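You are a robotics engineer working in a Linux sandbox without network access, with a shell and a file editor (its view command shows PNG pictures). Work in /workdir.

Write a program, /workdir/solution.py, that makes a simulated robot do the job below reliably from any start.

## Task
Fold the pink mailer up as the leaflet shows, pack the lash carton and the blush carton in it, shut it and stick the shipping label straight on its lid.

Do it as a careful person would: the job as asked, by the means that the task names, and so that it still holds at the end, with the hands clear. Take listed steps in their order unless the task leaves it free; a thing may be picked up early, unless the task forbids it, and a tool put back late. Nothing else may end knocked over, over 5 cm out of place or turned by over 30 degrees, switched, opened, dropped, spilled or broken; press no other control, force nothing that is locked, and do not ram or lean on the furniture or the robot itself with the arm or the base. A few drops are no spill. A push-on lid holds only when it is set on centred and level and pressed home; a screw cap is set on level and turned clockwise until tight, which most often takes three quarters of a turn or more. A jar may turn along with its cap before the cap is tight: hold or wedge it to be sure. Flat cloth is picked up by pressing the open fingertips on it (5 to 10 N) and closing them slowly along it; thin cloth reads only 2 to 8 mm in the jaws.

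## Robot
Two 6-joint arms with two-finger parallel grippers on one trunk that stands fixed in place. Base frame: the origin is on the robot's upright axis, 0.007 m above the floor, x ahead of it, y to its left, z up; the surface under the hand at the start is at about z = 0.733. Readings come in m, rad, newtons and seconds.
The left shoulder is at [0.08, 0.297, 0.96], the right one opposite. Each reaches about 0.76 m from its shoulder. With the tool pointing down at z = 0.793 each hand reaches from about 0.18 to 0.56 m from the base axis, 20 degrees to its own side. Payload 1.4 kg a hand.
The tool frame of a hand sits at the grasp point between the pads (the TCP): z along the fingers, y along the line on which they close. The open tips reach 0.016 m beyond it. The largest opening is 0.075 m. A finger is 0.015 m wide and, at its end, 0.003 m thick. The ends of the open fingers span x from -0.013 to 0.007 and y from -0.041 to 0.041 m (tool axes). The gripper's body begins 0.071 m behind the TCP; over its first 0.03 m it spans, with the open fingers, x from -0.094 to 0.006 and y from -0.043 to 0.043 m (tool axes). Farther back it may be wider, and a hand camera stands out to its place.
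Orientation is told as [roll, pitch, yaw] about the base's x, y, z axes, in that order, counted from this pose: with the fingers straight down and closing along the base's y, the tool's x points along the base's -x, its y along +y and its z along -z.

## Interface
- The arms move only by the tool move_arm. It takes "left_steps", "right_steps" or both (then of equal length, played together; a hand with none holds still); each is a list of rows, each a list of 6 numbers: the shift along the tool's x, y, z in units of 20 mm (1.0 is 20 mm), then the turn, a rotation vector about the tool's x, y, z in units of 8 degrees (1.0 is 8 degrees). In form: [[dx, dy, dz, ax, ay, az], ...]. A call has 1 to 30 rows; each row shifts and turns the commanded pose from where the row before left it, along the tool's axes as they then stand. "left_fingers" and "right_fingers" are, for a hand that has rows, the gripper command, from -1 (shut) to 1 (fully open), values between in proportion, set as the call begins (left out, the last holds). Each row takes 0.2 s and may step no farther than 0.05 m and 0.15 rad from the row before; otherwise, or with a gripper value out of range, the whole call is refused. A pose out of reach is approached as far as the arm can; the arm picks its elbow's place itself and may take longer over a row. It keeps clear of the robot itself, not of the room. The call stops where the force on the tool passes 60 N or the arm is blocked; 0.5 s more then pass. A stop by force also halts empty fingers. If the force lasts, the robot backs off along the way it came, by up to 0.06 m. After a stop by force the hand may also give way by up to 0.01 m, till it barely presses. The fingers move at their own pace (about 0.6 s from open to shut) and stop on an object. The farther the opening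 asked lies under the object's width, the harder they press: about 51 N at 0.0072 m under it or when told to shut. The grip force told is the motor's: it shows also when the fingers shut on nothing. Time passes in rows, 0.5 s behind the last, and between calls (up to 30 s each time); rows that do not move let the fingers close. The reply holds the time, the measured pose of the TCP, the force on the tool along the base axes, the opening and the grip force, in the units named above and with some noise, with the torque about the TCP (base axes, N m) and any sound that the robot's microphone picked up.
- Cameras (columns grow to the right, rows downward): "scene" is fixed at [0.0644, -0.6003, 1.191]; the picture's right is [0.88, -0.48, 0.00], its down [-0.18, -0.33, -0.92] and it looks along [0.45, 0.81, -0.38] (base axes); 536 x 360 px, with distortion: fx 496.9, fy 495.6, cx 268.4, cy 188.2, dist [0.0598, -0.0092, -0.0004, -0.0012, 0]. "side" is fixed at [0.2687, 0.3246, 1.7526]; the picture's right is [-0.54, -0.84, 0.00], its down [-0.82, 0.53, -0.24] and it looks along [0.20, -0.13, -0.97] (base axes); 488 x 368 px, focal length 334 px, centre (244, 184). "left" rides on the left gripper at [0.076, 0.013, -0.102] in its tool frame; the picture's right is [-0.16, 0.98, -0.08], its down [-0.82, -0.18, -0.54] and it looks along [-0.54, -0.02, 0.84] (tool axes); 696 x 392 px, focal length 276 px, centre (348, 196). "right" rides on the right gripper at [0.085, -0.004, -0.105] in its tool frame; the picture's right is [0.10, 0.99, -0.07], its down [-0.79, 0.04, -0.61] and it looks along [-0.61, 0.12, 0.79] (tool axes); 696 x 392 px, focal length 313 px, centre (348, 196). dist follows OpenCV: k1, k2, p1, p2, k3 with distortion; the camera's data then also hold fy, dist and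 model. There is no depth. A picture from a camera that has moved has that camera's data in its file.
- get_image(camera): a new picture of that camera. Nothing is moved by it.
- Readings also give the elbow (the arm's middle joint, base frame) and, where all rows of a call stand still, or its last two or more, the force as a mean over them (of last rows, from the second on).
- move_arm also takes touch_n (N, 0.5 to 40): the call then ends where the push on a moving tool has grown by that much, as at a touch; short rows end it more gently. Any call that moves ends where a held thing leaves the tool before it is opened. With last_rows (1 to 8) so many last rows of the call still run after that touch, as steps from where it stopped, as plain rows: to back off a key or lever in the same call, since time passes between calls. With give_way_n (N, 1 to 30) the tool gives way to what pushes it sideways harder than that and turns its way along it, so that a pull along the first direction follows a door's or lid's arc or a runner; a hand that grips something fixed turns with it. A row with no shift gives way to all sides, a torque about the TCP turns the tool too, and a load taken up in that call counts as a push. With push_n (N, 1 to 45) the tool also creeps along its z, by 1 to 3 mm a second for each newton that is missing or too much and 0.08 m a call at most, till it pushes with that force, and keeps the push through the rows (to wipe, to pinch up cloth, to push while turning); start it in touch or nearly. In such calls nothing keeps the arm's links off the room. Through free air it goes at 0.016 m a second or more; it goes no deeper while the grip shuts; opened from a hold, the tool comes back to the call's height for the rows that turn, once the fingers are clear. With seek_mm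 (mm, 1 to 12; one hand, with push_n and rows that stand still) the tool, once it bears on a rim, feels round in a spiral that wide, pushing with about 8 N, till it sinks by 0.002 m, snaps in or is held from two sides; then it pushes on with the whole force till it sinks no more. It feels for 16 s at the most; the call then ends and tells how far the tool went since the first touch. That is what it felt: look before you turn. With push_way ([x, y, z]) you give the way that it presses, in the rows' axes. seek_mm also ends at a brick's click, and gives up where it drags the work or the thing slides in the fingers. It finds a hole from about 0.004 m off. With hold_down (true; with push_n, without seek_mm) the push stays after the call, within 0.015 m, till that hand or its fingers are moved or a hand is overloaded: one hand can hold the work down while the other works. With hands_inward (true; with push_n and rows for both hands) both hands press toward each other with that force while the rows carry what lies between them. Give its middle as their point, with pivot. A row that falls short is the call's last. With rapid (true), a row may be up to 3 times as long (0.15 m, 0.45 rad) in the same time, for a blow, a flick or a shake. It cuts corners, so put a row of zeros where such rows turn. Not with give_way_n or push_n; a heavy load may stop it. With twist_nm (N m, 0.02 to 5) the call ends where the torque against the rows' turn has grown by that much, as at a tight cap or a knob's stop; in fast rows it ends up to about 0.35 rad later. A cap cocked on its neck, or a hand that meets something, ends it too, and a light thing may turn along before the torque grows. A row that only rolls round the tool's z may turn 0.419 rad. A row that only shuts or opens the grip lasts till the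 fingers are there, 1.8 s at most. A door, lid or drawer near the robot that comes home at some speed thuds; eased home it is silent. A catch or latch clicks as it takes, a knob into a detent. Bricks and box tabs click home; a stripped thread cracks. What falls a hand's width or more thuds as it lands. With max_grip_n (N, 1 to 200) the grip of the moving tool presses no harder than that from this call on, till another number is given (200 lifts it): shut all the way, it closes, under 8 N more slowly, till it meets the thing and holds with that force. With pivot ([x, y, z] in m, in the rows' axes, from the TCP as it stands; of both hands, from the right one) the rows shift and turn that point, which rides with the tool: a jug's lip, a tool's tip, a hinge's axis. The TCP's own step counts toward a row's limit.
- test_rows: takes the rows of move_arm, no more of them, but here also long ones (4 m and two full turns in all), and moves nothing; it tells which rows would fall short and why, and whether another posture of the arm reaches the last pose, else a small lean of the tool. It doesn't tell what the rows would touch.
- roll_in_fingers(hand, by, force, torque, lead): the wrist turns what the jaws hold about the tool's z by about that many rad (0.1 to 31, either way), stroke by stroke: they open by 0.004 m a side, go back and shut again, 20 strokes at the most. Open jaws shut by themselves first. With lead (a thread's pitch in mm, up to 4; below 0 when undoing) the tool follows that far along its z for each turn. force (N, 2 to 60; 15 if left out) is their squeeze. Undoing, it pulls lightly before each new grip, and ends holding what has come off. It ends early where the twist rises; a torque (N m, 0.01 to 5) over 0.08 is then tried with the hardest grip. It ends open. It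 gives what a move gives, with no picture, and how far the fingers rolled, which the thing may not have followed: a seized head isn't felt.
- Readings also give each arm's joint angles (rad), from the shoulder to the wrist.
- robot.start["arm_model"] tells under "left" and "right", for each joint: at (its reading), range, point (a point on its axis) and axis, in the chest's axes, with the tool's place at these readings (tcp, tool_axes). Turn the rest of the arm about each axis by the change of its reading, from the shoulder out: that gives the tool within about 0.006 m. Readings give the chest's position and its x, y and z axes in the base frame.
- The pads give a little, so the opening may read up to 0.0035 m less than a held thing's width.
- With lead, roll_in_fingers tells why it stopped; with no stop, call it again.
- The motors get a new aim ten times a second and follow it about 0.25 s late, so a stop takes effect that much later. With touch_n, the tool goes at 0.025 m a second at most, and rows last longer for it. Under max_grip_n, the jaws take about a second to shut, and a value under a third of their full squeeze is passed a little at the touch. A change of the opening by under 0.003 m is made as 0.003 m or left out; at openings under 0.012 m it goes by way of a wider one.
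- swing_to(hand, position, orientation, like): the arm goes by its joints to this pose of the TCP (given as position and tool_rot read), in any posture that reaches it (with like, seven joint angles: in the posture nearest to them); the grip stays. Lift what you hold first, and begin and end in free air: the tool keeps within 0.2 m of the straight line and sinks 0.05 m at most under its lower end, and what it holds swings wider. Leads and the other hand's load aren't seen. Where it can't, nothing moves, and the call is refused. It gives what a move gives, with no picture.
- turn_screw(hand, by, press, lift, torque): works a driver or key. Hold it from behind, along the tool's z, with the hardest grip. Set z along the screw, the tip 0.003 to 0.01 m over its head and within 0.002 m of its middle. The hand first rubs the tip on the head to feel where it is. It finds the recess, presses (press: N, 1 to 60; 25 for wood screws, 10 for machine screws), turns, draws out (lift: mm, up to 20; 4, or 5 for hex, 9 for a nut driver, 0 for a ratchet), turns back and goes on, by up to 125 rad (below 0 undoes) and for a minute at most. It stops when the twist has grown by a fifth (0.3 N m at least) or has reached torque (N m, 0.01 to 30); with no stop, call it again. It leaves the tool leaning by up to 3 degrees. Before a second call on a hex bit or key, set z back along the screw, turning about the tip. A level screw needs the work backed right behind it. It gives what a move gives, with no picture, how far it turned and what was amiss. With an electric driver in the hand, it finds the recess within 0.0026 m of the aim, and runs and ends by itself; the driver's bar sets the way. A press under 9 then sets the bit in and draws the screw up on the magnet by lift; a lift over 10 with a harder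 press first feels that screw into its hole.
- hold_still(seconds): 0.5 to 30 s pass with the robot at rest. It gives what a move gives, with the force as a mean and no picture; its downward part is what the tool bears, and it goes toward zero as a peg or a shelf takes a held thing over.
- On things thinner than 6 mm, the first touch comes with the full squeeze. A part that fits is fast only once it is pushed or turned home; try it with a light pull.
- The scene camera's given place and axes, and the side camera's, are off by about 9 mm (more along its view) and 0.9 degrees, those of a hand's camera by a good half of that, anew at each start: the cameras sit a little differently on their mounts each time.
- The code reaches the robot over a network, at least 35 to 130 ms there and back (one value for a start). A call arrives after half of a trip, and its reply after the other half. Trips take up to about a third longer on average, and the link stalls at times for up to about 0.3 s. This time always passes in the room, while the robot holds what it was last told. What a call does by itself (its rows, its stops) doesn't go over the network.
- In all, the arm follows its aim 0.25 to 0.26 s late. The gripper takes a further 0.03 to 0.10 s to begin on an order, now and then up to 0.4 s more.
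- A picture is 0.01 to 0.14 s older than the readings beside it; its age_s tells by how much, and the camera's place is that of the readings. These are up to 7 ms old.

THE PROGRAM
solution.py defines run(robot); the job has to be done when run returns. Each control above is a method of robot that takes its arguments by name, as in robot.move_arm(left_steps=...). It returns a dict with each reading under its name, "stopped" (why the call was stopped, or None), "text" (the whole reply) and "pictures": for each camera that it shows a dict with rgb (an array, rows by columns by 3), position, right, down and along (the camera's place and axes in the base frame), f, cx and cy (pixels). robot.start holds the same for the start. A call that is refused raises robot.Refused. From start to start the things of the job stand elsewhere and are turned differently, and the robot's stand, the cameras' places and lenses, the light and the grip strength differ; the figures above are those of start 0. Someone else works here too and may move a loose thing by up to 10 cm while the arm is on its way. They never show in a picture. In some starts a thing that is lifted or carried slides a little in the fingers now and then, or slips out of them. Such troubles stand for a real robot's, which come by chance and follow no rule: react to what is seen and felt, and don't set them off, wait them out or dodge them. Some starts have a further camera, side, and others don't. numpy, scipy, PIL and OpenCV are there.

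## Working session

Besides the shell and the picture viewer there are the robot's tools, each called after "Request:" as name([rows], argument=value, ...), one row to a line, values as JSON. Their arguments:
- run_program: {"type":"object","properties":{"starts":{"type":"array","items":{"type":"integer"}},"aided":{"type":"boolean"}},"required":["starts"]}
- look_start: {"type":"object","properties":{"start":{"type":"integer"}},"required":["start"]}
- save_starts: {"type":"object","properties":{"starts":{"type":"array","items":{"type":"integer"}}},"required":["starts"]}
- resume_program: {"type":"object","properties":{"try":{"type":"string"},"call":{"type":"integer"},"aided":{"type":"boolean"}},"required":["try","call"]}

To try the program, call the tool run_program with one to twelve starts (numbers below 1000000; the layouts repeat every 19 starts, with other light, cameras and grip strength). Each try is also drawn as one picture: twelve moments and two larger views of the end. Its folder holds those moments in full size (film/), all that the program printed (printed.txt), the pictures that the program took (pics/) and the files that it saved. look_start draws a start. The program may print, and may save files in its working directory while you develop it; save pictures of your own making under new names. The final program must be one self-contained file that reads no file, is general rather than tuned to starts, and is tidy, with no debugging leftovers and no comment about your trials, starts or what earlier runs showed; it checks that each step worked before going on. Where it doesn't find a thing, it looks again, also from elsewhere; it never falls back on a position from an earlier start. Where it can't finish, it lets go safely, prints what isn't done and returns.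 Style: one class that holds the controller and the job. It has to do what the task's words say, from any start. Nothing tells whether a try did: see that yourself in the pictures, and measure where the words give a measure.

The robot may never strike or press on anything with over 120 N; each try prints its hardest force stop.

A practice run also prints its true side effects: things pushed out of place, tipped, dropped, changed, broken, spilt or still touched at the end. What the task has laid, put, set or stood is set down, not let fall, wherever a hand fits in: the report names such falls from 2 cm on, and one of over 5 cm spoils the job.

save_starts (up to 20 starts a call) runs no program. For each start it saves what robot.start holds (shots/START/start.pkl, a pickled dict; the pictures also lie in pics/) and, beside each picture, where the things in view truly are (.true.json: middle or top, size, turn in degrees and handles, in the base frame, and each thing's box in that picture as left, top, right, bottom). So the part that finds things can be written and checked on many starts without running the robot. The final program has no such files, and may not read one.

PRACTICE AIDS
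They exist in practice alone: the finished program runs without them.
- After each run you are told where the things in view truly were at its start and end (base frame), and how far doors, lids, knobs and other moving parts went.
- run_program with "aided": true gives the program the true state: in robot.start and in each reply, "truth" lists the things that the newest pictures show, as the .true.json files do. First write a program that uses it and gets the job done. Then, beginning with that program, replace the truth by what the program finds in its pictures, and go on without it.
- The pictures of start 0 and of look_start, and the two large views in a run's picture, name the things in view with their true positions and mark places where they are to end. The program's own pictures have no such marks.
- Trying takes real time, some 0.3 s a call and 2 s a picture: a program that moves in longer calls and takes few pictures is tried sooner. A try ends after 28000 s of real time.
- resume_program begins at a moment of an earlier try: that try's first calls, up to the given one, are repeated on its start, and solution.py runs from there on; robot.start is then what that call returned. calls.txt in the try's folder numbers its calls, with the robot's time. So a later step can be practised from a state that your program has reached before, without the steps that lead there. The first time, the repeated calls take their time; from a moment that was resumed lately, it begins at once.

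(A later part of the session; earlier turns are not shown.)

```bash
cd /workdir && awk '/def tuck_in/,/def on_top/' runs/143_start1036/solution.py | sed 's/; status.*//' ; awk '/def tuck_in/,/def on_top/' src_v13/f_lid.py | sed 's/; status.*//'; cat tk.py sw3.py; python3 t111.py 143_start1035 143_start1036 143_start1041 143_start1046 2>&1 | tail -3
```

```text
    def tuck_in(self):
        """Pushes the lid down with the right fingertips, while the left finger serves as a shoehorn.

        That finger slides out flat as soon as the flap is in, for a lid that is nearly shut would clamp it.
        """
        def point(lid, up=0, press=0, draw=0):
            place = carry(self.panel("lid", lid=lid), (-50, 181, 0)) + [0, 0, up]
            return self.near("right", place, slant(45, -10), (-1, 0, 0), (0, -draw, -press))

        self.go("right", [self.behind(y=84), self.behind(-70, 80, 135), point(55, 35)], 0, speed=200)
        self.go("right", [point(58, 3)], speed=60)
        for lid in range(62, 82, 2):
            press = lid - 56
            self.go("right", [point(lid, 0, press, press * (80 - lid) / 36)], speed=60)
            if carry(invert(self.panel("lid", lid=73)), self.place_of("right"))[2] > -10:
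                break
        status(self, f"in1{press}", *SIDE); snap(self, "L f", 1.2)
        horn = partial(self.horn, width=46)
        self.move(fingers={"left": 46}, speed=60, left=[horn(-55, 64, 44)], right=[point(71, 0, 6, 1)])
        self.move(speed=60, left=[horn(-61, 68, 56), horn(-88, 92, 56)], right=[point(73, 0, 7, 0.5)])
        self.move(left=[self.shifted("left", (-60, -10, 30)), self.stand_by("left")], right=[point(85, 0, 8)])
        self.go("right", [point(85), point(85, 40)])

    def on_top(self, hand, x, y, up, press=0):
    def tuck_in(self):
        """Pushes the lid down with the right fingertips; the left finger serves as a shoehorn and slides out flat."""
        def point(lid, up=0, press=0):
            place = carry(self.panel("lid", lid=lid), (-42, 181, 0)) + [0, 0, up]
            return self.near("right", place, slant(45, -10), (-1, 0, 0), (0, press * (lid - 76) / 30, -press))

        self.go("right", [self.behind(y=84), self.behind(-70, 80, 135), point(55, 35)], 0, speed=200)
        self.go("right", [point(58, 3), point(62, 0, 6)], speed=60)
        for press in (17, 25):
            self.go("right", [point(70, 0, press)] * 2, speed=60)
            if self.lag("right")[2] < -1:
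                break
        self.move(speed=60, left=[self.horn(-47, 52, 52)], right=[point(74, 0, 6)])
        self.move(speed=60, left=[self.horn(-59, 66, 52), self.horn(-85, 95, 52)], right=[point(82, 0, 10)])
        self.move(speed=100, left=[self.shifted("left", (-60, -10, 30))], right=[point(85, 0, 8)])
        self.go("right", [point(85), point(85, 40)])

    def on_top(self, hand, x, y, up, press=0):
def cur(self): self.tuck_in()
def horn(self,y,z,pitch,push=(0,0,0),x=48,w=60,side=.6):
    return self.near("left", (x, y, z), slant(pitch, 90) + [side, 0, 0], (-1, 0, 0), push, (0, -w/2, 0))
def A(self):
    def fork(lid, up=0, press=0):
        place = carry(self.panel("lid", lid=lid), (-O('fx',66), 229 - 27 / np.sin(lid * DEG), 0)) + [0, -19, up]
        return self.near("right", place, slant(O('fl',52), 0), (-1, 0, 0), (O('fpx',0)*press, -O('fy',.4) * press * np.cos(lid * DEG), -press))
    self.go("right", [self.behind(y=84), self.behind(-70, 80, 135), fork(50, 45)], 34, speed=200)
    self.settle("right", within=2)
    deep=horn(self,O('hy',-49),O('hz',46),O('hp',27),(0,O('hpy',0),-O('hd',0)))
    self.move(right=[fork(54, 3), fork(60, 0, 3)], left=[self.goal['left'],deep],speed=60)
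    for press in (O('p0',6), O('p0',6)+O('dp',4), O('p0',6)+2*O('dp',4)):
        self.go("right", [fork(O('l1',70), 0, press)] * 2, speed=60)
        if self.tip("right")[2, 3] < fork(63, 6)[0][2, 3]:
            break
    status(self, f"in{press:.0f}", *SIDE); snap(self, "L f", 1.2)
    p2,dx=O('p2',27),O('dx',0)
    if O('turn',0):
        self.move(speed=60,left=[horn(self,-57.5+19*np.sin(p2*DEG),63-19*np.cos(p2*DEG),p2,(0,0,-O('td',0)))],right=[fork(O('l2',72), 0, O('pr2',5))]); status(self,'turn',*SIDE); snap(self, "L", 1.2)
    self.move(speed=O('sp',60), left=[horn(self,O('y2',-55), 66, p2,x=20+dx), horn(self,O('y3',-66), O('z3',105), p2,x=20+dx)], right=[fork(O('l2',72), 0, O('pr2',5))]); status(self, "out", *SIDE); snap(self, "L f", 1.2)
    self.move(speed=100, left=[self.shifted("left", (-60, -20, 20))], right=[fork(85, 0, 6)])
    self.go("right", [fork(85), fork(85), fork(85, 40)], 50); status(self, "shut", *SIDE)
def hook2(self):
    def bend(lid, tuck, pitch, force):
        edge = carry(self.panel("tuck", lid=lid, tuck=tuck), (0, 286, 0))
        push = force * unit([0, 56.5, 57] - edge)
        self.move(speed=60, left=[self.horn(edge[1] - 5.5, edge[2] - 18, pitch, push)], right=[self.behind(push=0.9 * push[1])])
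        return -self.lag("left") @ self.box[:3, 1]
    lid, tuck = self.angles["lid"], self.angles["tuck"]
    _, y, z = carry(self.panel("tuck"), (0, 286, 0))
    self.move(fingers={"left": 60, "right": 46}, speed=200,
              left=[self.horn(y - 24, z + 25, 0)] * 2 + [self.horn(y - 22, z - 18, -8)],
              right=[self.behind(-130, 74, 120), self.behind(-42, 74, 50), self.behind()])
    self.settle(*SIDE)
    force = 0
    for *step, more in ((lid, tuck + 12, -8, 1.2), (lid / 2 + 21, 78, -6, 0.8), (41, 98, -2, 0.5), (43, 112, 4, 0.3), (50, 112, 10, 0), (58, 112, 18, 0)):
        force = np.clip(force + more + 0.08 * bend(*step, force + more), 0, 4.5)
    self.force=force
MailerJob.hook_tuck=hook2
def B(self):
    def fork(lid, up=0, press=0):
        place = carry(self.panel("lid", lid=lid), (-O('fx',66), 229 - 27 / np.sin(lid * DEG), 0)) + [0, -19, up]
        return self.near("right", place, slant(O('fl',52), 0), (-1, 0, 0), (O('fpx',0)*press, -O('fy',.4) * press * np.cos(lid * DEG), -press))
    hz,hp,f=O('hz',42),O('hp',24),self.force
    hy=-57.5+(63-hz)*np.tan(hp*DEG)
    self.move(speed=60,left=[self.horn(hy+O('gap',4), hz, hp, (0,f,-O('hd',1.5)))] * 2, right=[self.behind(push=.9*f)]); status(self, "deep", *SIDE)
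    self.move(left=[self.horn(hy, hz, hp)], right=[self.behind()]); status(self, "hooked", *SIDE); snap(self, "L", 1.5)
    self.go("right", [self.behind(y=84), self.behind(-70, 80, 135), fork(50, 45)], 34, speed=200)
    self.settle("right", within=2)
    self.go('right',[fork(54, 3), fork(60, 0, 3)],speed=60)
    for press in (O('p0',5), O('p0',5)+O('dp',3), O('p0',5)+2*O('dp',3)):
        self.move(right=[fork(O('l1',68), 0, press)] * 2, left=[self.horn(hy,hz,hp,(0,O('hpy',0)*press,0))], speed=60)
        if self.tip("right")[2, 3] < fork(O('lok',63), 6)[0][2, 3]:
            break
    status(self, f"in{press:.0f}", *SIDE); snap(self, "L", 1.5)
    p2=O('p2',48)
    self.move(speed=60,left=[self.horn(O('y1',-47),O('z1',52),p2)],right=[fork(O('l2',72), 0, O('pr2',5))]); status(self,'turn',*SIDE); snap(self, "L", 1.5)
    self.move(speed=O('sp',60), left=[self.horn(O('y2',-58), 66, p2), self.horn(O('y3',-80), O('z3',95), p2)], right=[fork(O('l3',72), 0, O('pr3',5))]); status(self, "out", *SIDE); snap(self, "L", 1.5)
    self.move(speed=100, left=[self.shifted("left", (-60, -20, 20))], right=[fork(85, 0, 6)])
    self.go("right", [fork(85), fork(85), fork(85, 40)], 50); status(self, "shut", *SIDE)
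def C(self):
    r=O('fr',65)
    def top(lid, up=0, press=0):
        place = carry(self.panel("lid", lid=lid), (-O('fx',40), 119.4+r, 0)) + [0, 0, up]
        return self.near("right", place, slant(O('fl',45), O('fh',0)), (-1, 0, 0), (0, -np.clip((O('l0',78)-lid)/O('ld',36),-.3,.5)*press, -press))
    hz,hp,f=O('hz',40),O('hp',24),self.force
    hy=-57.5+(63-hz)*np.tan(hp*DEG)
    self.move(speed=60,left=[self.horn(hy+O('gap',4), hz, hp, (0,f,-O('hd',1.5)))] * 2, right=[self.behind(push=.9*f)]); status(self, "deep", *SIDE)
    self.move(left=[self.horn(hy, hz, hp)], right=[self.behind()]); snap(self, "L", 1.5)
    self.go("right", [self.behind(y=84), self.behind(-70, 80, 135), top(55, 35)], O('fw',0), speed=200)
    self.go('right',[top(58, 3), top(62, 0, 6)],speed=60)
    press=O('p0',16)
    self.move(right=[top(O('l1',70), 0, press)] * 2, left=[self.horn(hy,hz,hp,(0,O('hpy',.25)*press,0))], speed=60)
    status(self, f"in", *SIDE); snap(self, "L f", 1.5)
    p2=O('p2',48); b=O('hpy2',.25)
    self.move(speed=60,left=[self.horn(O('y1',-47),O('z1',52),p2,(0,b*O('pr2',6),0))],right=[top(O('l2',74), 0, O('pr2',6))]); status(self,'turn',*SIDE); snap(self, "L", 1.5)
    self.move(speed=O('sp',60), left=[self.horn(O('y2',-58), 66, p2), self.horn(O('y3',-80), O('z3',95), p2)], right=[top(O('l3',78), 0, O('pr3',8))]); status(self, "out", *SIDE); snap(self, "L", 1.5)
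    self.move(speed=100, left=[self.shifted("left", (-60, -20, 20))], right=[top(85, 0, 8)])
    self.go("right", [top(85), top(85, 40)]); status(self, "shut", *SIDE)
def D(self):
    r=O('fr',62)
    def top(lid, up=0, press=0, fy=None):
        place = carry(self.panel("lid", lid=lid), (-O('fx',42), 119.4+r, 0)) + [0, 0, up-O('off',0)]
        return self.near("right", place, slant(45, -10), (-1, 0, 0), (O('fpx',0)*press, np.clip((lid-76)/30,-.5,.3)*press if fy is None else fy, -press))
    hz,hp,f=O('hz',40),O('hp',24),self.force
    hy=-57.5+(63-hz)*np.tan(hp*DEG)
    self.move(speed=60,left=[self.horn(hy+O('gap',4), hz, hp, (0,f,-O('hd',1.5)))] * 2, right=[self.behind(push=.9*f)]); status(self, "deep", *SIDE)
    w=O('w',60); w0=w if O('early',0) else 60
    self.move(fingers={'left':w0},left=[horn(self,hy, hz, hp,w=w0)], right=[self.behind()]); snap(self, "L", 1.5)
    self.go("right", [self.behind(y=84), self.behind(-70, 80, 135), top(55, 35)], 0, speed=200)
    self.go('right',[top(58, 3), top(62, 0, 6)],speed=60)
    R=self.robot.rep
    for step in range(1,12):
        self.go('right',[top(62+2*step, 0, 6+2*step)], speed=60)
        if self.place_of('right')[2]+O('off',0)<O('zok',91): break
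    status(self, f"in{step}", *SIDE); snap(self, "L f", 1.5)
    p2=O('p2',48); b=O('hpy2',0)
    hold=lambda more,less:top(62+2*step+more, 0, 6+2*step-less)
    if O('turn',1):
        self.move(speed=60,fingers={'left':w},left=[horn(self,O('y1',-47),O('z1',52)-O('sag',0),p2,(0,b,0),w=w)],right=[top(O('l2',74),0,O('pr2',6),O('fy2',0))]); status(self,'turn',*SIDE); snap(self, "L", 1.5)
    self.move(speed=O('sp',60),fingers={'left':w}, left=[horn(self,O('y2',-59), O('z2',66)-O('sag',0), O('p3',p2),(0,O('hpy3',0),0),w=w), horn(self,O('y3',-85), O('z3',95), O('p3',p2),w=w)], right=[top(O('l3',76),0,O('pr3',7),O('fy3',0))]); status(self, "out", *SIDE); snap(self, "L", 1.5)
    self.move(speed=100, left=[self.shifted("left", (-60, -20, 20))], right=[top(85, 0, 8)])
    self.go("right", [top(85), top(85, 40)]); status(self, "shut", *SIDE)
def E(self):
    def point(lid, up=0, press=0, draw=0):
        place = carry(self.panel("lid", lid=lid), (-O('fx',54), 119.4+O('fr',66), 0)) + [0, 0, up-O('off',0)/2]
        return self.near("right", place, slant(45, O('fh',-25)), (-1, 0, 0), (0, -draw, -press))
    f=self.force
    self.move(speed=60, left=[self.horn(-43, 40, 24, (0, f, -1.5))] * 2, right=[self.behind(push=0.9 * f)])
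    self.move(left=[self.horn(-47, 40, 24)], right=[self.behind()])
    self.go("right", [self.behind(y=84), self.behind(-70, 80, 135), point(55, 35)], 0, speed=200)
    self.go("right", [point(58, 3)], speed=60)
    slid=0
    for press in range(6,26,2):
        self.go("right", [point(min(56+press,O('lmax',70)), 0, press, O('dr',.45)*press+O('kp',.25)*slid)], speed=60)
        slid=self.lag('right')@self.box[:3,1]
        if carry(invert(self.panel("lid", lid=O('lok',74))), self.place_of("right")+[0,0,O('off',0)/2])[2] > -10: break
    status(self, f"in{press}", *SIDE); snap(self, "L f", 1.2)
    w=O('w',42); h=partial(self.horn,width=w)
    self.move(fingers={"left": w}, speed=60, left=[h(O('y1',-55), O('z1',64), O('p1',44))], right=[point(O('l2',71), 0, O('pr2',6), O('d2',1))]); status(self, "turn", *SIDE)
    self.move(speed=60, left=[h(O('y2',-60),O('z2',70),O('p2',58)), h(O('y3',-64),O('z3',82),O('p3',67)), h(O('y4',-70),O('z4',100),O('p3',67))], right=[point(O('l3',73), 0, O('pr3',7), O('d3',.5)),point(O('l4',75), 0, O('pr4',10), O('d4',-2))]); status(self, "out", *SIDE)
    self.move(left=[self.shifted("left", (-60, -10, 30)), self.stand_by("left")], right=[point(85, 0, 8)])
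    self.go("right", [point(85), point(85, 40)]); status(self, "shut", *SIDE)
"""sw3.py design [N=24] [v=1] k=v,k=v ... : tuck_in designs (tk.py) from cached 'hooked' states"""
import sys,io,re,os,pickle,contextlib,numpy as np,multiprocessing as mp
import rep
S=rep.S
exec(open('/workdir/tk.py').read(),S.__dict__)
from sw3case import case
class Stop(BaseException): pass
def prepared(i,c,tag):
    f=f'/tmp/hk_{tag}_{i}.pkl'
    if not os.path.exists(f):
        old=S.MailerJob.tuck_in
        def stop(j):
            d={k:v for k,v in j.__dict__.items() if k!='robot'}; pickle.dump((j.robot.rep.state(),d),open(f,'wb')); raise Stop
        S.MailerJob.tuck_in=stop
        try: rep.trial('tuck',**c)
        except Stop: pass
        finally: S.MailerJob.tuck_in=old
    r=rep.Rep(**c); R=S.Rec(r); j=S.MailerJob(R); R.job=j; R.rep=r; R.opt=S.OPT=c; b,d=pickle.load(open(f,'rb')); r.load(b); j.__dict__.update(d); R.upd(r.reply()); r.lift=0
    return r,j
def one(a):
    i,name,o=a; c={**case(i),**o}; b=io.StringIO(); err=''
    if not o.get('pic'): S.snap=lambda *a,**k:0
    with contextlib.redirect_stdout(b):
        R,j=prepared(i,c,int(o.get('hk',0))); F0=R.frame('floor')
        try: getattr(S,name)(j)
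        except RuntimeError as e: err=str(e)
    if R.film: rep.sheet(R.film,'/workdir/v/rep.png')
    d=S.invert(F0)@R.frame('floor'); A=dict(zip(R.names,R.d.qpos[R.q]/S.DEG))
    return i,c,b.getvalue()+err+f' PEAK{R.peak[R.names.index("tuck")]/S.DEG:.0f}',R.lift,np.linalg.norm(d[:2,3]),abs(S.yaw_of(d))/S.DEG,A['lid']>68 and A['lid']+A['tuck']>171 and not err,err
if __name__=='__main__':
    P=lambda L:{a.split('=')[0]:float(a.split('=')[1]) for a in L if '=' in a}
    g=P([a for a in sys.argv[2:] if ',' not in a]); N=int(g.pop('N',32)); V=g.pop('v',0); i0=int(g.pop('i0',0))
    for var in [a for a in sys.argv[2:] if ',' in a] or ['']:
        o={**g,**P(var.split(','))}; out=[]
        with mp.Pool(2,maxtasksperchild=8) as p:
            for i,c,t,lift,xy,yaw,ok,err in p.imap(one,[(i,sys.argv[1],o) for i in range(i0,i0+N)]):
                st=' '.join(f'{m[1]} {m[2]},{m[3]}' for m in re.finditer(r'\] (\w+) .* l=(-?\d+).*tf=(\d+)',t))
                out.append((ok,lift,xy,yaw,max([0]+[int(x) for x in re.findall(r'(?:GHOST|GUARD):(\d+)',t)]),'BENT' in t,int(t.split('PEAK')[1])))
                if V>2: print(t)
                if V>1 or V and(not ok or lift>8): print(i,'OK ' if ok else 'BAD',f'lift{lift:.0f}',*(c[k] for k in('muf','mu','muc','mut','crease')),st[:130],err)
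        X=np.array(out,float); L=X[:,1]
        print(f'{var:28} ok {X[:,0].sum():.0f}/{N} lift>5:{(L>5).sum()} >15:{(L>15).sum()} mean {L.mean():.1f} | shift {X[:,2].mean():.0f} max {X[:,2].max():.0f} yaw {X[:,3].mean():.1f} max {X[:,3].max():.0f} ghost {X[:,4].mean():.0f} max {X[:,4].max():.0f} bent {X[:,5].sum():.0f} peak {X[:,6].mean():.0f} max {X[:,6].max():.0f}',flush=True)
    L=pickle.load(open(run+'/log.pkl','rb')); f=sorted(glob.glob(run+'/state_*tuck.pkl'))
                  ~~~~^^^^^^^^^^^^^^^^^^^^^
FileNotFoundError: [Errno 2] No such file or directory: 'runs/143_start1035/log.pkl'
```

```bash
cd /workdir && for r in runs/143_*; do echo "${r#runs/143_start}"; awk '/state .* tuck/{f=1} f' $r/out.txt | grep -E "\] (in1[0-9]*|turn|out) " | head -3| sed -E 's/(lbe|lfe|liw|low|lwt|rbe|rfe|riw|row|rwt|bw|llw|rlw)=[-0-9]+ ?//g; s/F\[[^]]*\] w[0-9.]+//g; s/^\[[^]]*\]//; s/ +/ /g' | cut -c1-100; done; cat rep.py | head -120
```

```text
1035
 in110 l[-1 -3 -3] r[-1 -4 1] box[2 1 0] -5 fw=86 l=72 tf=112
 turn l[ -7 -6 -15] r[ -2 -17 -1] box[ -1 -14 0] -5 fw=88 l=78 tf=121
 out l[ 1 3 -3] r[ 4 -15 -9] box[ 8 -12 0] -4 fw=89 l=88 tf=92
1036
 in16 l[-1 -1 -3] r[ 3 -7 0] box[-1 4 0] -5 fw=89 l=67 tf=116
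 turn l[ -9 -9 -18] r[ -3 -20 2] box[ -8 -17 0] -3 fw=87 l=73 tf=121
 out l[-18 -6 -28] r[ -9 -32 12] box[-16 -44 3] -3 tilt2 fw=85 l=68 tf=114
1040
1041
 in110 l[-4 -5 -4] r[ 1 -9 1] box[ 2 -2 0] -8 fw=87 l=71 tf=114
 turn l[ -5 -8 -11] r[ 1 -15 -3] box[ 1 -14 0] -5 fw=88 l=78 tf=120
 out l[2 1 0] r[ 7 -10 -10] box[ 8 -10 0] -4 fw=89 l=88 tf=92
1042
 in124 l[ 1 0 -2] r[ 7 65 -4] box[-1 0 0] -1 fw=88 l=66 tf=114
 turn l[ 0 -2 -3] r[ 14 30 -16] box[ -1 -20 0] -10 fw=90 l=35 tf=67
 out l[ 2 2 -2] r[ 14 30 -14] box[ -1 -20 0] -10 fw=90 l=36 tf=67
1044
 in112 l[ 1 -5 -4] r[0 0 4] box[3 2 0] -4 fw=86 l=75 tf=110
 turn l[ -4 -10 -15] r[ -2 -15 -1] box[ 1 -15 0] -5 fw=87 l=80 tf=119
 out l[4 0 1] r[ 6 -15 -10] box[ 10 -14 0] -4 fw=89 l=91 tf=88
1046
 in116 l[ 0 -3 -3] r[-1 2 9] box[3 0 0] -1 fw=87 l=74 tf=110
 turn l[ -6 -6 -14] r[ -4 -11 -1] box[ 1 -9 0] -4 fw=86 l=80 tf=119
 out l[-1 0 -5] r[ -4 -16 1] box[ -1 -18 0] -4 fw=88 l=80 tf=97
1047
 in116 l[ 1 -2 -1] r[0 5 6] box[ 1 -0 0] -0 fw=86 l=72 tf=111
 turn l[ -6 -6 -13] r[-2 -9 -3] box[ -1 -11 0] -3 fw=86 l=78 tf=119
 out l[2 1 0] r[ -2 -10 0] box[ -2 -14 0] -4 fw=88 l=78 tf=98
1048
 in110 l[-3 -4 -4] r[ 1 -3 2] box[-0 -1 0] -4 fw=87 l=69 tf=112
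 turn l[ -4 -6 -10] r[ 2 -10 -1] box[ -1 -10 0] -4 fw=88 l=76 tf=118
 out l[ 1 1 -3] r[ 4 -8 -6] box[ 1 -9 0] -4 fw=89 l=83 tf=95
1049
 in112 l[-5 -4 -6] r[2 3 3] box[3 0 0] -6 fw=86 l=75 tf=110
 turn l[ -6 -5 -10] r[ 4 -6 -2] box[ 5 -10 0] -5 fw=88 l=80 tf=119
 out l[-1 2 -2] r[ 6 -7 -12] box[ 8 -10 0] -5 fw=89 l=91 tf=88
1050
 in110 l[-2 -3 -4] r[2 0 2] box[-1 5 0] -4 fw=87 l=72 tf=112
 turn l[ -6 -6 -15] r[ 2 -12 -3] box[-2 -7 0] -5 fw=87 l=79 tf=121
 out l[ 2 3 -3] r[ 7 -11 -8] box[ 3 -9 0] -4 fw=89 l=86 tf=93
1051
 in124 l[ 1 -1 -3] r[ 5 61 2] box[4 1 0] -1 fw=87 l=67 tf=114
 turn l[ 0 -2 -7] r[ 4 45 -5] box[ 4 -5 0] -2 fw=89 l=55 tf=108
 out l[ 0 1 -9] r[ 4 41 -2] box[ 4 -6 0] -2 fw=89 l=54 tf=68
"""my own rough physics model of arms + blank.  python3 rep.py [state-to-load] [key=value ...]"""
import sys,pickle,numpy as np,mujoco,cv2,importlib.util,traceback,json,glob,time,os
from scipy.spatial import ConvexHull
sp=importlib.util.spec_from_file_location('S',os.environ.get('SOL','/workdir/solution.py')); S=importlib.util.module_from_spec(sp); sp.loader.exec_module(S)
D=S.DEG; v=lambda a:' '.join('%.6g'%x for x in np.ravel(a))
def prism(c,z0,z1): c=np.array(c,float); return np.r_[np.c_[c,np.full(len(c),z0)],np.c_[c,np.full(len(c),z1)]]
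def box(x0,x1,y0,y1,z0,z1): return prism([(x0,y0),(x1,y0),(x1,y1),(x0,y1)],z0,z1)
def rod(a,b,r,r2=None):
    a,b=np.array(a,float),np.array(b,float); R=S.aimed(b-a,(.3,.5,.8)); t=np.arange(8)*np.pi/4; c=np.c_[np.cos(t),np.sin(t)]@R[:,:2].T
    return np.r_[a+r*c,b+(r2 or r)*c]
import os; STEP=float(os.environ.get('STEP',0))
SEC=[(16,-6,2),(-1,-14,5),(-21,-34,10.5),(-38,-58,18),(-56,-60,26)]
def finger(s): return [np.array([(x,s*y,z) for z,xb,t in SEC[i:i+2] for x in(xb,6.5) for y in(1,t)]) for i in range(4)]+[box(-95,-58,s*.5,s*12,-56,-42),np.array([(x,s*y,z) for z,xb,t in((15.5,-5.5,1.6),(0,-11.7,3.9)) for x in(xb,6) for y in(-STEP,t)]),np.array([(x,s*y,z) for z,xb,t in((0,-11.7,3.9),(-21,-20,7)) for x in(xb,6) for y in(0,t)])]
ARM={6:[('slider',box(-94,6,-43,43,-80,-57)),('wrist',rod((-44,0,-80),(-44,0,-195),31)),('cam',box(76,108,-16,16,-131,-99)),('stalk',rod((-14,0,-108),(78,0,-113),6))],
     3:[('j5',rod((25,0,-74),(95,0,-74),33)),('j4',rod((0,-35,0),(0,35,0),31))],2:[('fore',rod((0,0,40),(225,0,60),42,33))],1:[('upper',rod((0,0,0),(0,0,264),35))]}
def parts(name):
    c=S.PANELS[name][3]
    if name=='floor':
        P=[box(-89,89,-56.5,56.5,0,2.7)]
        for s in(-1,1): P+=[box(s*94,s*98.2,-56.5,56.5,0,2.7)]
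        return P
    P=[prism(c,0,2.7)]
    if 'inner' in name: s=np.sign(c[0][0]); P+=[box(s*229,s*232.6,y*19,y*39,0,2.7) for y in(-1,1)]
    return P
def layout(n):
    T={}
    for f in glob.glob(f'/workdir/shots/{n}/pics/*.true.json'):
        d=json.load(open(f))
        for t in (d if isinstance(d,list) else d['things']): T[t['name']]=t
    l=T['shipping label']; y=(l['yaw']+90)*D
    T['label feeder']=dict(centre=np.array(l['centre'])+[.04*np.cos(y),.04*np.sin(y),-.0375],size=[.12,.118,.075],yaw=l['yaw'])
    return T
def draw(polys,eye,at,size=(520,400),f=700):
    """polys: (vertices, colour, simplices)"""
    R=S.aimed(np.array(at,float)-eye,np.cross(np.array(at,float)-eye,(1e-3,0,1))); W,H=size; im=np.full((H,W,3),225,np.uint8); Z=np.zeros((H,W),np.float32); I=np.zeros((H,W),np.int16)
    for k,(V,col) in enumerate(polys):
        L=(V-eye)@R; hull=ConvexHull(L)
        if L[:,2].min()<20: continue
        P=L[:,:2]/L[:,2:]*f+[W/2,H/2]
        for tri,e in zip(hull.simplices,hull.equations):
            if e[3]<=1e-6: continue
            p=P[tri]; x0,y0=np.maximum(p.min(0).astype(int)-1,0); x1,y1=np.minimum(p.max(0).astype(int)+2,[W,H])
            if x1<=x0 or y1<=y0: continue
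            m=np.zeros((y1-y0,x1-x0),np.uint8); cv2.fillConvexPoly(m,np.int32((p-[x0,y0])*16),1,shift=4)
            yy,xx=np.ogrid[y0:y1,x0:x1]; z=np.minimum(-(e[0]*(xx-W/2)/f+e[1]*(yy-H/2)/f+e[2])/e[3],1/L[tri,2].min()); m=(m>0)&(z>Z[y0:y1,x0:x1])
            Z[y0:y1,x0:x1][m]=z[m]; I[y0:y1,x0:x1][m]=k+1; im[y0:y1,x0:x1][m]=np.array(col)*(.65+.35*(e[:3]@[-.4,-.6,-.69]))
    e=(I!=np.roll(I,1,0))|(I!=np.roll(I,1,1)); im[e]=im[e]*.55
    return im
def colour(n): return (200,130,90) if n.startswith('L.') else (90,170,110) if n.startswith('R.') else (120,120,120) if 'feeder' in n else (40,140,250) if 'carton' in n else (120,200,250) if 'ear' in n or 'wing' in n else (190,160,250)
VIEWS=dict(f=(0,-650,420),l=(-700,-60,260),r=(700,-60,260),b=(60,750,300),t=(0,-30,850),bl=(-450,450,450),fl=(-420,-480,400),F=(0,-750,60),L=(-750,0,60),R=(750,0,60),B=(0,750,60))
def views(polys,B,which,zoom=1,at=(0,20,60)): return np.hstack([draw(polys,S.carry(B,VIEWS[w]),S.carry(B,at),(440,360),750*zoom) for w in which.split()])
class Rep:
    class Refused(Exception): pass
    def __init__(s,n=9,mu=.9,muf=.5,jf=1.2,mut=.32,muc=.45,crease=.65,seed=0,err=0.,x=None,y=None,yaw=None,**k):
        s.soft=k.get("soft",.1); T=s.T=layout(int(n)); m=T['pink mailer']; s.z=z=m['foot_top_z'][0]; meshes=[]; s.verts=[]; s.rng=np.random.default_rng(int(seed))
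        if x is not None: m['centre']=[x/1e3,y/1e3,0]; m['yaw']=yaw
        if k.get('clear'):
            for i,nm in enumerate(('lash carton','blush carton','label feeder')[:4-int(k['clear'])]): T[nm]['centre']=[*[(.38,.54),(.5,.54),(1.2,0)][i],T[nm]['centre'][2]]; i<2 and T[nm].update(yaw=0)
        def g(name,V,cls,extra=''):
            meshes.append(f'<mesh name="m{len(meshes)}" vertex="{v(np.array(V)/1e3)}"/>'); s.verts.append((f'{name}#{len(meshes)}',np.array(V,float)))
            if name[1]=='.': extra='contype="2" conaffinity="5"' if name[0]=='L' else 'contype="4" conaffinity="3"'
            return f'<geom name="{name}#{len(meshes)}" type="mesh" mesh="m{len(meshes)-1}" class="{cls}" {extra}/>'
        def panel(name,origin):
            par,way,cr,c=S.PANELS[name]; h=np.array([way[0]*cr,way[1]*cr,1.35]) if par else np.zeros(3)
            head=f'<body name="{name}" pos="{v((h-origin)/1e3)}"><joint name="{name}" axis="{way[1]} {-way[0]} 0" range="-0.9 {k.get('tl',152)*D if name=='tuck' else 2.95 if 'wing' in name else 2.65 if name in ('front','back') or 'ear' in name else 2.443}" damping="0.004" armature="2e-5" frictionloss="0.004" solreflimit="0.004 1"/>' if par else f'<body name="floor" pos="{v(m["centre"][:2])} {z}" euler="0 0 {m["yaw"]*D}"><freejoint/>'
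            return head+''.join(g(name,P-h,'card') for P in parts(name))+''.join(panel(k_,h) for k_ in S.PANELS if S.PANELS[k_][0]==name)+'</body>'
        W=panel('floor',0); act=''; eq=''
        for h,sg in S.SIDE.items():
            H=h[0].upper()+'.'; p=np.array([60,300*sg,960.])
            for i in range(6):
                W+=f'<body pos="{v(p/1e3)}" gravcomp="1"><inertial pos="{v(S.LINKS[i]/2e3)}" mass="{[.2,1.4,1,.45,.4,.7][i]}" diaginertia=".001 .001 .001"/><joint name="{h}{i}" axis="{v(np.eye(3)[S.AXES[i]])}" armature="{[.03,.002][i>2]}" damping="{[5.5,5.5,5,.75,.75,.6][i]}" frictionloss="{jf*[.25,.4,.3,.04,.04,.04][i]}"/>'+''.join(g(H+a,V,'arm') for a,V in ARM.get(i,[])); p=S.LINKS[i]
                act+=f'<position joint="{h}{i}" kp="{S.STIFFNESS[i]/1e3/(1+S.GIVE[i])}"/>'
            W+=f'<body name="{h}" pos="{v(p/1e3)}" xyaxes="-1 0 0 0 1 0">'+''.join(g(H+a,V,'arm') for a,V in ARM[6])
            for q in(-1,1):
                W+=f'<body name="{h}f{q}" gravcomp="1"><inertial pos="0 0 -.03" mass=".07" diaginertia="3e-5 3e-5 3e-5"/><joint name="{h}f{q}" type="slide" axis="0 {q} 0" range="0 .0375" damping="300" armature="1" solreflimit="0.004 1"/>'+''.join(g(H+['tip','fing','fin','fin','fin','pad','pad'][i],V,['arm','pad'][i>=5]) for i,V in enumerate(finger(q)))+'</body>'
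                act+=f'<position joint="{h}f{q}" kp="14000" forcerange="-51 51"/>'
            eq+=f'<equality><joint joint1="{h}f1" joint2="{h}f-1" solref="0.004 1"/></equality><contact><exclude body1="{h}f1" body2="{h}f-1"/></contact>'
            W+='</body>'*7; eq+='<equality>'+''.join(f'<weld name="{h}>{k}" body1="{h}" body2="{k}" active="false" solref="0.004 1" solimp="0.995 0.999 0.001" torquescale="0.05"/>' for k in S.PANELS)+'</equality>'
        for nm in('lash carton','blush carton','label feeder'):
            t=T[nm]; a=np.array(t['size'])*500
            W+=f'<body name="{nm}" pos="{v(t["centre"])}" euler="0 0 {t["yaw"]*D}">'+('<freejoint/>' if 'carton' in nm else '')+g(nm,box(-a[0],a[0],-a[1],a[1],-a[2],a[2]),'card','density="400"')+'</body>'
        X=f'''<mujoco><compiler angle="radian"/><option timestep="0.002" integrator="implicitfast" cone="elliptic" impratio="10" iterations="60" tolerance="1e-9"><flag multiccd="enable"/></option><default><geom solref="0.004 1" solimp="0.98 0.998 0.0005"/>
        <default class="card"><geom density="170" friction="{muc}"/></default><default class="arm"><geom mass="0" friction="{muf}" priority="2"/></default><default class="pad"><geom mass="0" friction="{mu} 0.03 0.01" condim="4" priority="3"/></default></default>
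        <asset>{"".join(meshes)}</asset><worldbody><geom name="table#" type="plane" size="2 2 1" pos="0 0 {z}" friction="{mut}" priority="1"/>{W}</worldbody><actuator>{act}</actuator>{eq}</mujoco>'''
        s.m=m=mujoco.MjModel.from_xml_string(X); s.d=d=mujoco.MjData(m); s.names=[k for k in S.PANELS if k!='floor']
        s.j=np.array([m.joint(k).id for k in s.names]); s.q=m.jnt_qposadr[s.j]; s.peak=np.full(len(s.j),13*D); s.relax=np.zeros(len(s.j)); s.rest=np.zeros(len(s.j))
        s.My=crease*np.array([{'front':190,'back':190,'lid':140,'tuck':135,'ear':58,'outer':114,'top':107,'inner':107,'wing':80}[k.split()[-1]] for k in s.names])*.00172
        s.aim={h:S.pose((300,200*sg,z*1e3+200),S.DOWN) for h,sg in S.SIDE.items()}; s.grip={h:75. for h in S.SIDE}; s.cmd={}
        s.qa={h:m.joint(h+'0').qposadr[0] for h in S.SIDE}; s.touch={}; s.film=[]
        for i,h in enumerate(S.SIDE):
            s.cmd[h]=S.arm_joints(h,s.aim[h])[0]; d.qpos[s.qa[h]:][:8]=d.ctrl[8*i:8*i+8]=np.r_[s.cmd[h],.0375,.0375]
        s.gn=[m.geom(i).name.split('#')[0] for i in range(m.ngeom)]; s.play(.2); s.start=s.reply(); s.start['time']=0
        s.start['pictures']=pickle.load(open(f'/workdir/shots/{int(n)}/start.pkl','rb'))['pictures']
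    KEYS=('peak','relax','rest','aim','grip','cmd','neg'); neg=0; lift=0; bias=0
    def state(s): return pickle.dumps((s.d.qpos,s.d.ctrl,s.d.time,s.m.actuator_forcerange,s.m.eq_data,s.d.eq_active,[getattr(s,k) for k in s.KEYS]))
    def load(s,b):
        s.d.qpos[:],s.d.ctrl[:],s.d.time,s.m.actuator_forcerange[:],s.m.eq_data[:],s.d.eq_active[:],r=pickle.loads(b); s.__dict__.update(zip(s.KEYS,r)); s.play(.02)
    def play(s,t,to=None):
        m,d=s.m,s.d; n=int(round(t/.02)); a=dict(s.cmd); f=np.zeros(6)
        for k in range(n):
            for i,h in enumerate(S.SIDE):
                if to and h in to: s.cmd[h]=a[h]+(to[h]-a[h])*(k+1)/n
                d.ctrl[8*i:8*i+6]+=(s.cmd[h]-d.ctrl[8*i:8*i+6])*.2; d.ctrl[8*i+6:8*i+8]+=np.clip((s.grip[h] if s.grip[h]>.01 else -5)/2e3-d.ctrl[8*i+6],-.00125,.00125)
            q=d.qpos[s.q]; s.peak=np.maximum(s.peak,q); s.relax+=(q>s.peak-.1)*(q>1)*(1-s.relax)*.02/4
            if q[1]>139.5*D and s.relax[1]>.8 and s.peak[1]<160*D: s.peak[1]=165*D; s.neg=s.neg+np.array([-.7*('back ear' in k) for k in s.names])
            s.neg=np.maximum(np.minimum(s.neg,(q+13*D)*.6),np.minimum(0,(q-16*D)*.6)); pk=np.maximum(s.peak,13*D-s.neg/.6); s.rest=(s.peak-13*D)*(.47+.09*s.relax)+s.neg+s.bias*(q<-20*D); m.dof_frictionloss[m.jnt_dofadr[s.j]]=.13*s.My; m.dof_solimp[m.jnt_dofadr[s.j],:2]=.999; m.dof_solref[m.jnt_dofadr[s.j],0]=.004; m.qpos_spring[s.q]=s.rest; m.jnt_stiffness[s.j]=s.My*(.92-s.soft*(1-np.exp(-(pk-13*D)/.5)))/(pk-(pk-13*D)*.5)
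            for h in S.SIDE:
                a1,a2=s.names.index(h+' top'),s.names.index(h+' inner'); H=h[0].upper()
                if q[a1]+q[a2]>165*D and min(q[:2])>78*D and 5+max([0]+[v for k_,v in s.touch.items() if k_.startswith((H+'.fin',H+'.tip',H+'.sli')) and k_.endswith((h+' inner',h+' top'))])>13: s.relax[a1]=s.relax[a2]=9
            if all(s.relax[s.names.index(h+' top')]>2 for h in S.SIDE): s.relax[:2]=9
            lk=s.relax>2; m.qpos_spring[s.q[lk]]=90*D; m.jnt_stiffness[s.j[lk]]=3; s.relax[lk]=9; m.jnt_stiffness[s.j[:2][lk[:2]]]=10
            mujoco.mj_step(m,d,10); s.lift=max(s.lift,np.degrees(np.arccos(min(1,d.body('floor').xmat[8]))))
            if k%5==4 or k==0:
                pads={}
                for i in range(d.ncon):
                    a1,b1=sorted(s.gn[x] for x in d.contact.geom[i])
                    if a1[1]=='.':
                        mujoco.mj_contactForce(m,d,i,f); key=a1+'>'+b1; h='left' if a1[0]=='L' else 'right'
                        if a1[2:]=='pad' and b1 in S.PANELS and f[0]>1: pads.setdefault((h,b1),set()).add(max(d.contact.geom[i]))
                        if not(b1 in S.PANELS and d.eq_active[m.equality(f'{h}>{b1}').id]): s.touch[key]=max(s.touch.get(key,0),f[0])
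```

```bash
cd /workdir && cat sw3case.py sw2.py | cut -c1-260; python3 t111.py 144 | grep hooked; sed -n 120,175p rep.py | cut -c1-260
```

```text
import numpy as np
def case(i):
    r=np.random.default_rng(1000+i); muf=r.uniform(.6,1.15); U=lambda a,b:round(r.uniform(a,b),2)
    c=dict(n=9,nokeep=1,fails=1,seed=i,noise=.8,err=2.5,muf=round(muf,2),mu=round(max(muf,r.uniform(.9,1.6)),2),muc=U(.4,.8),mut=U(.25,.9),crease=U(.6,1.25))
    if i<100:
        if i%4==3: c.update(muf=U(.35,.6),mu=U(.6,.9),mut=U(.2,.5),muc=U(.3,.5))
        return c
    c.update(crease=U(.5,1.),off=U(2,8),sag=U(0,6))
    if i%3==0: c.update(muf=U(.5,1.),mu=U(1.7,2.6),mut=U(.15,.35),muc=U(.25,.5))
    if i%3==1: c.update(muf=U(.29,.42),mu=U(.6,1.6),mut=U(.25,.9),muc=U(.25,.5))
    if i%3==2: c.update(muf=U(.4,1.),mu=U(1.2,2.2),mut=U(.2,.9),muc=U(.25,.7))
    return c
"""sw2.py [N=24] [v=1] k=v ... : random sweep of the lid stage in my model (first attempt only)"""
import sys,io,re,contextlib,numpy as np,multiprocessing as mp
import rep
S=rep.S
from sw3case import case
def case0(i):
    r=np.random.default_rng(1000+i); muf=r.uniform(.6,1.15)
    return dict(n=9,nokeep=1,fails=1,seed=i,noise=.8,err=2.5,muf=round(muf,2),mu=round(max(muf,r.uniform(.9,1.6)),2),muc=round(r.uniform(.4,.8),2),mut=round(r.uniform(.25,.9),2),crease=round(r.uniform(.6,1.25),2))
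def one(a):
    i,o=a; c={**case(i),**o}; b=io.StringIO()
    with contextlib.redirect_stdout(b):
        try: R,j=rep.trial('tuck',**c)
        except SystemExit: return i,c,b.getvalue(),-1,0,0
    F=R.frame('floor'); return i,c,b.getvalue(),R.lift,F[:2,3],S.yaw_of(F)/S.DEG
if __name__=='__main__':
    o={a.split('=')[0]:float(a.split('=')[1]) for a in sys.argv[1:]}; N=int(o.pop('N',24)); V=o.pop('v',0); i0=int(o.pop('i0',0)); out=[]
    with mp.Pool(2,maxtasksperchild=4) as p:
        for i,c,t,lift,xy,yaw in p.imap(one,[(i,o) for i in range(i0,i0+N)]):
            ok='DONE' in t and 'TROUBLE' not in t
            st=' '.join(f'{m[1]} {m[2]},{m[3]}' for m in re.finditer(r'\] (hooked|in..|turn|out|shut) .* l=(-?\d+).*tf=(\d+)',t))
            out.append((ok,lift,xy,yaw,'GHOST' in t or 'GUARD' in t))
            if V>1 or V and(not ok or lift>5): print(i,'OK ' if ok else 'BAD',f'lift{lift:.0f}',*(f'{k}={c[k]}' for k in('muf','mu','muc','mut','crease')),st[:110])
    L=np.array([x[1] for x in out]); P=np.array([x[2] for x in out if x[0]]); Y=np.array([x[3] for x in out if x[0]])
    print(sys.argv[1:],'ok',sum(x[0] for x in out),'/',N,'lift>5:',(L>5).sum(),'>15:',(L>15).sum(),'mean',L.mean().round(1),'xy',P.mean(0).round(),P.std(0).round(),'yaw sd',Y.std().round(1),'ghost',sum(x[4] for x in out))
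hooked horn[54 8 39] low[54 -47 15] pitch 24 l=59 tf=115 fw=90
hooked horn[51 11 41] low[53 -44 18] pitch 24 l=59 tf=113 fw=89
hooked horn[46 14 41] low[54 -40 16] pitch 28 l=57 tf=113 fw=89
hooked horn[40 16 38] low[49 -39 16] pitch 25 l=58 tf=113 fw=89
hooked horn[52 7 34] low[53 -48 10] pitch 23 l=60 tf=117 fw=90
hooked horn[50 10 39] low[50 -44 14] pitch 24 l=58 tf=116 fw=90
hooked horn[47 9 39] low[48 -45 15] pitch 24 l=58 tf=115 fw=90
hooked horn[52 7 37] low[51 -49 14] pitch 22 l=59 tf=116 fw=90
hooked horn[51 11 37] low[52 -45 15] pitch 22 l=60 tf=116 fw=90
hooked horn[49 10 39] low[51 -45 14] pitch 25 l=56 tf=114 fw=89
hooked horn[52 11 40] low[53 -44 16] pitch 24 l=57 tf=115 fw=90
hooked horn[45 9 39] low[46 -46 15] pitch 24 l=59 tf=115 fw=90
hooked horn[50 11 38] low[51 -44 16] pitch 23 l=59 tf=115 fw=90
hooked horn[49 11 36] low[50 -43 12] pitch 24 l=60 tf=116 fw=90
hooked horn[51 8 36] low[51 -47 12] pitch 23 l=61 tf=116 fw=90
                        if not(b1 in S.PANELS and d.eq_active[m.equality(f'{h}>{b1}').id]): s.touch[key]=max(s.touch.get(key,0),f[0])
                for h in S.SIDE:
                    for p in S.PANELS:
                        e=m.equality(f'{h}>{p}').id
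                        if s.grip[h]>.01: d.eq_active[e]=0
                        elif len(pads.get((h,p),()))==2 and not d.eq_active[e] and d.actuator_force[8*(h=='right')+6]<-24 and d.qpos[s.qa[h]+6]<.0016:
                            G=S.invert(s.frame(h))@s.frame(p); m.eq_data[e,:10]=np.r_[0,0,0,G[:3,3]/1e3,np.roll(S.Rotation.from_matrix(G[:3,:3]).as_quat(),1)]; d.eq_active[e]=1
    def frame(s,name): b=s.d.body(name); return S.pose(b.xpos*1e3,b.xmat.reshape(3,3))
    def reply(s,text=''):
        d=s.d; r=dict(stopped=None,text=text,time=round(d.time,1),pictures={})
        for i,h in enumerate(S.SIDE):
            q=d.qpos[s.qa[h]:][:8].copy(); q[:6]+=(d.ctrl[8*i:8*i+6]-q[:6])*S.GIVE/(1+S.GIVE); F=S.arm_frames(h,q[:6]); r[h+'_position']=F[6][:3,3]/1e3; r[h+'_tool_rot']=S.Rotation.from_matrix(F[6][:3,:3]@S.DOWN).as_euler('xyz')
            J=np.c_[S.joint_torques(F,F[6][:3,3],np.eye(3))/1e3,[f[:3,a] for f,a in zip(F,S.AXES)]]; w=-np.linalg.lstsq(J,d.actuator_force[8*i:8*i+6],rcond=1e-2)[0]
            r[h+'_wrist_force']=w[:3]; r[h+'_torque']=w[3:]; r[h+'_gripper_width']=max(0,q[6]+q[7]); r[h+'_finger_force']=-d.actuator_force[8*i+6]
        def thing(n,F,p=(0,0,0)): return dict(name=n,centre=S.carry(F,p)/1e3,yaw=S.yaw_of(F)/D,tilt=round(np.arccos(min(1,F[2,2]))/D),size=s.T[n]['size'])
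        r['truth']=[thing('pink mailer',s.frame('floor'),(0,0,1.35))]+[thing(n,s.frame(n)) for n in('lash carton','blush carton','label feeder')]+[s.T['shipping label']]+[dict(name=S.TRUE_NAME[k],now=a/D) for k,a in zip(s.names,d.qpos[s.q])]
        return r
    def move_arm(s,max_grip_n=None,**k):
        hs=[h for h in S.SIDE if h+'_steps' in k]
        for h in hs:
            if h+'_fingers' in k:
                w=(k[h+'_fingers']+1)*37.5; o=1e3*s.d.qpos[s.qa[h]:][6:8].sum(); s.grip[h]=o-3 if 1.8<o-w<3 else w
            if max_grip_n: i=8*(h=='right')+6; s.m.actuator_forcerange[i:i+2,0]=-min(25,max_grip_n); s.m.dof_damping[s.m.jnt_dofadr[s.m.actuator_trnid[i:i+2,0]]]=min(300,20*max_grip_n)
        for rows in zip(*[k[h+'_steps'] for h in hs]):
            for h,row in zip(hs,rows): s.aim[h]=s.aim[h]@S.nudge(np.array(row)*([20]*3+[8*D]*3))
            to={h:S.arm_joints(h,s.aim[h])[0] for h in hs}
            for h in hs:
                if S.body_gap(S.arm_frames(h,to[h]))<0: s.touch[h+' GUARD']=99
            for h in hs:
                t=s.T['shipping label']; g=S.block_gap(S.arm_balls(S.arm_frames(h,s.d.qpos[s.qa[h]:][:6])),S.level_pose(*np.array(t['centre'])*1e3,t['yaw']*D)@S.pose((0,28,-37)),(61,71,38))
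                if h=='right': B=S.arm_balls(S.arm_frames(h,s.d.qpos[s.qa[h]:][:6])); F=s.frame('floor'); B[:,:3]=S.carry(S.invert(S.level_pose(*F[:2,3],s.z*1e3,S.yaw_of(F))),B[:,:3]); S.LOWB+=list(B[B[:,2]-B[:,3]<90])
                if g<15: s.touch['FEED']=max(s.touch.get('FEED',0),15-g)
            g=S.ball_gap(*[S.arm_balls(S.arm_frames(h,to.get(h,s.cmd[h]))) for h in S.SIDE])
            if g<12: s.touch['GHOST']=max(s.touch.get('GHOST',0),12-g)
            s.play(.2,to)
        s.play(.5); return s.reply(s.sound())
    def sound(s):
        a=dict(zip(s.names,s.d.qpos[s.q]/D)); now={h for h in S.SIDE if a[h+' top']>79 and a[h+' top']+a[h+' inner']>176}; new=now-getattr(s,'home',now); s.home=now
        return 'heard: click, click' if new else ''
    def hold_still(s,seconds): s.play(seconds); return s.reply()
    def get_image(s,camera): return dict(text="",truth=s.reply()["truth"],pictures={camera:s.start['pictures'][camera]})
    def snap(s,which='bl',zoom=1,at=(0,20,60),tag=''):
        P=[(S.carry(s.frame(int(s.m.geom(n).bodyid[0])),V),colour(n)) for n,V in s.verts if 'upper' not in n]; F=s.frame('floor')
        for w in which.split():
            im=views(P,S.level_pose(*F[:3,3],S.yaw_of(F)),w,zoom,at); cv2.putText(im,f'{s.d.time:.0f}s {w} {tag}',(4,16),0,.5,(0,0,0)); s.film.append(im)
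def sheet(F,name,cols=3):
    F=F+[F[0]*0]*(-len(F)%cols if len(F)>cols else 0); cv2.imwrite(name,np.vstack([np.hstack(F[i:i+cols]) for i in range(0,len(F),cols)]))
def trial(tag=None,**o):
    rep=Rep(**o); R=S.Rec(rep); j=S.MailerJob(R); R.job=j; R.rep=rep; R.opt=S.OPT=o
    if tag: b,d=pickle.load(open(f'/workdir/st/{tag}.pkl','rb')); rep.load(b); j.__dict__.update(d); R.upd(rep.reply())
    else: j.box=S.true_box(R.T); j.table=j.box[2,3]; j.gauge=np.eye(4); tag='cal'
    if o.get('err'):
        for h in S.SIDE: j.errors[h][9:12]=rep.rng.normal(0,o['err'],3)
    try: S.experiment(j,tag)
    except Exception: print(' <'.join(f'{f.name}:{f.lineno}' for f in traceback.extract_tb(sys.exc_info()[2])[:0:-1]),repr(sys.exc_info()[1]))
    return rep,j
```

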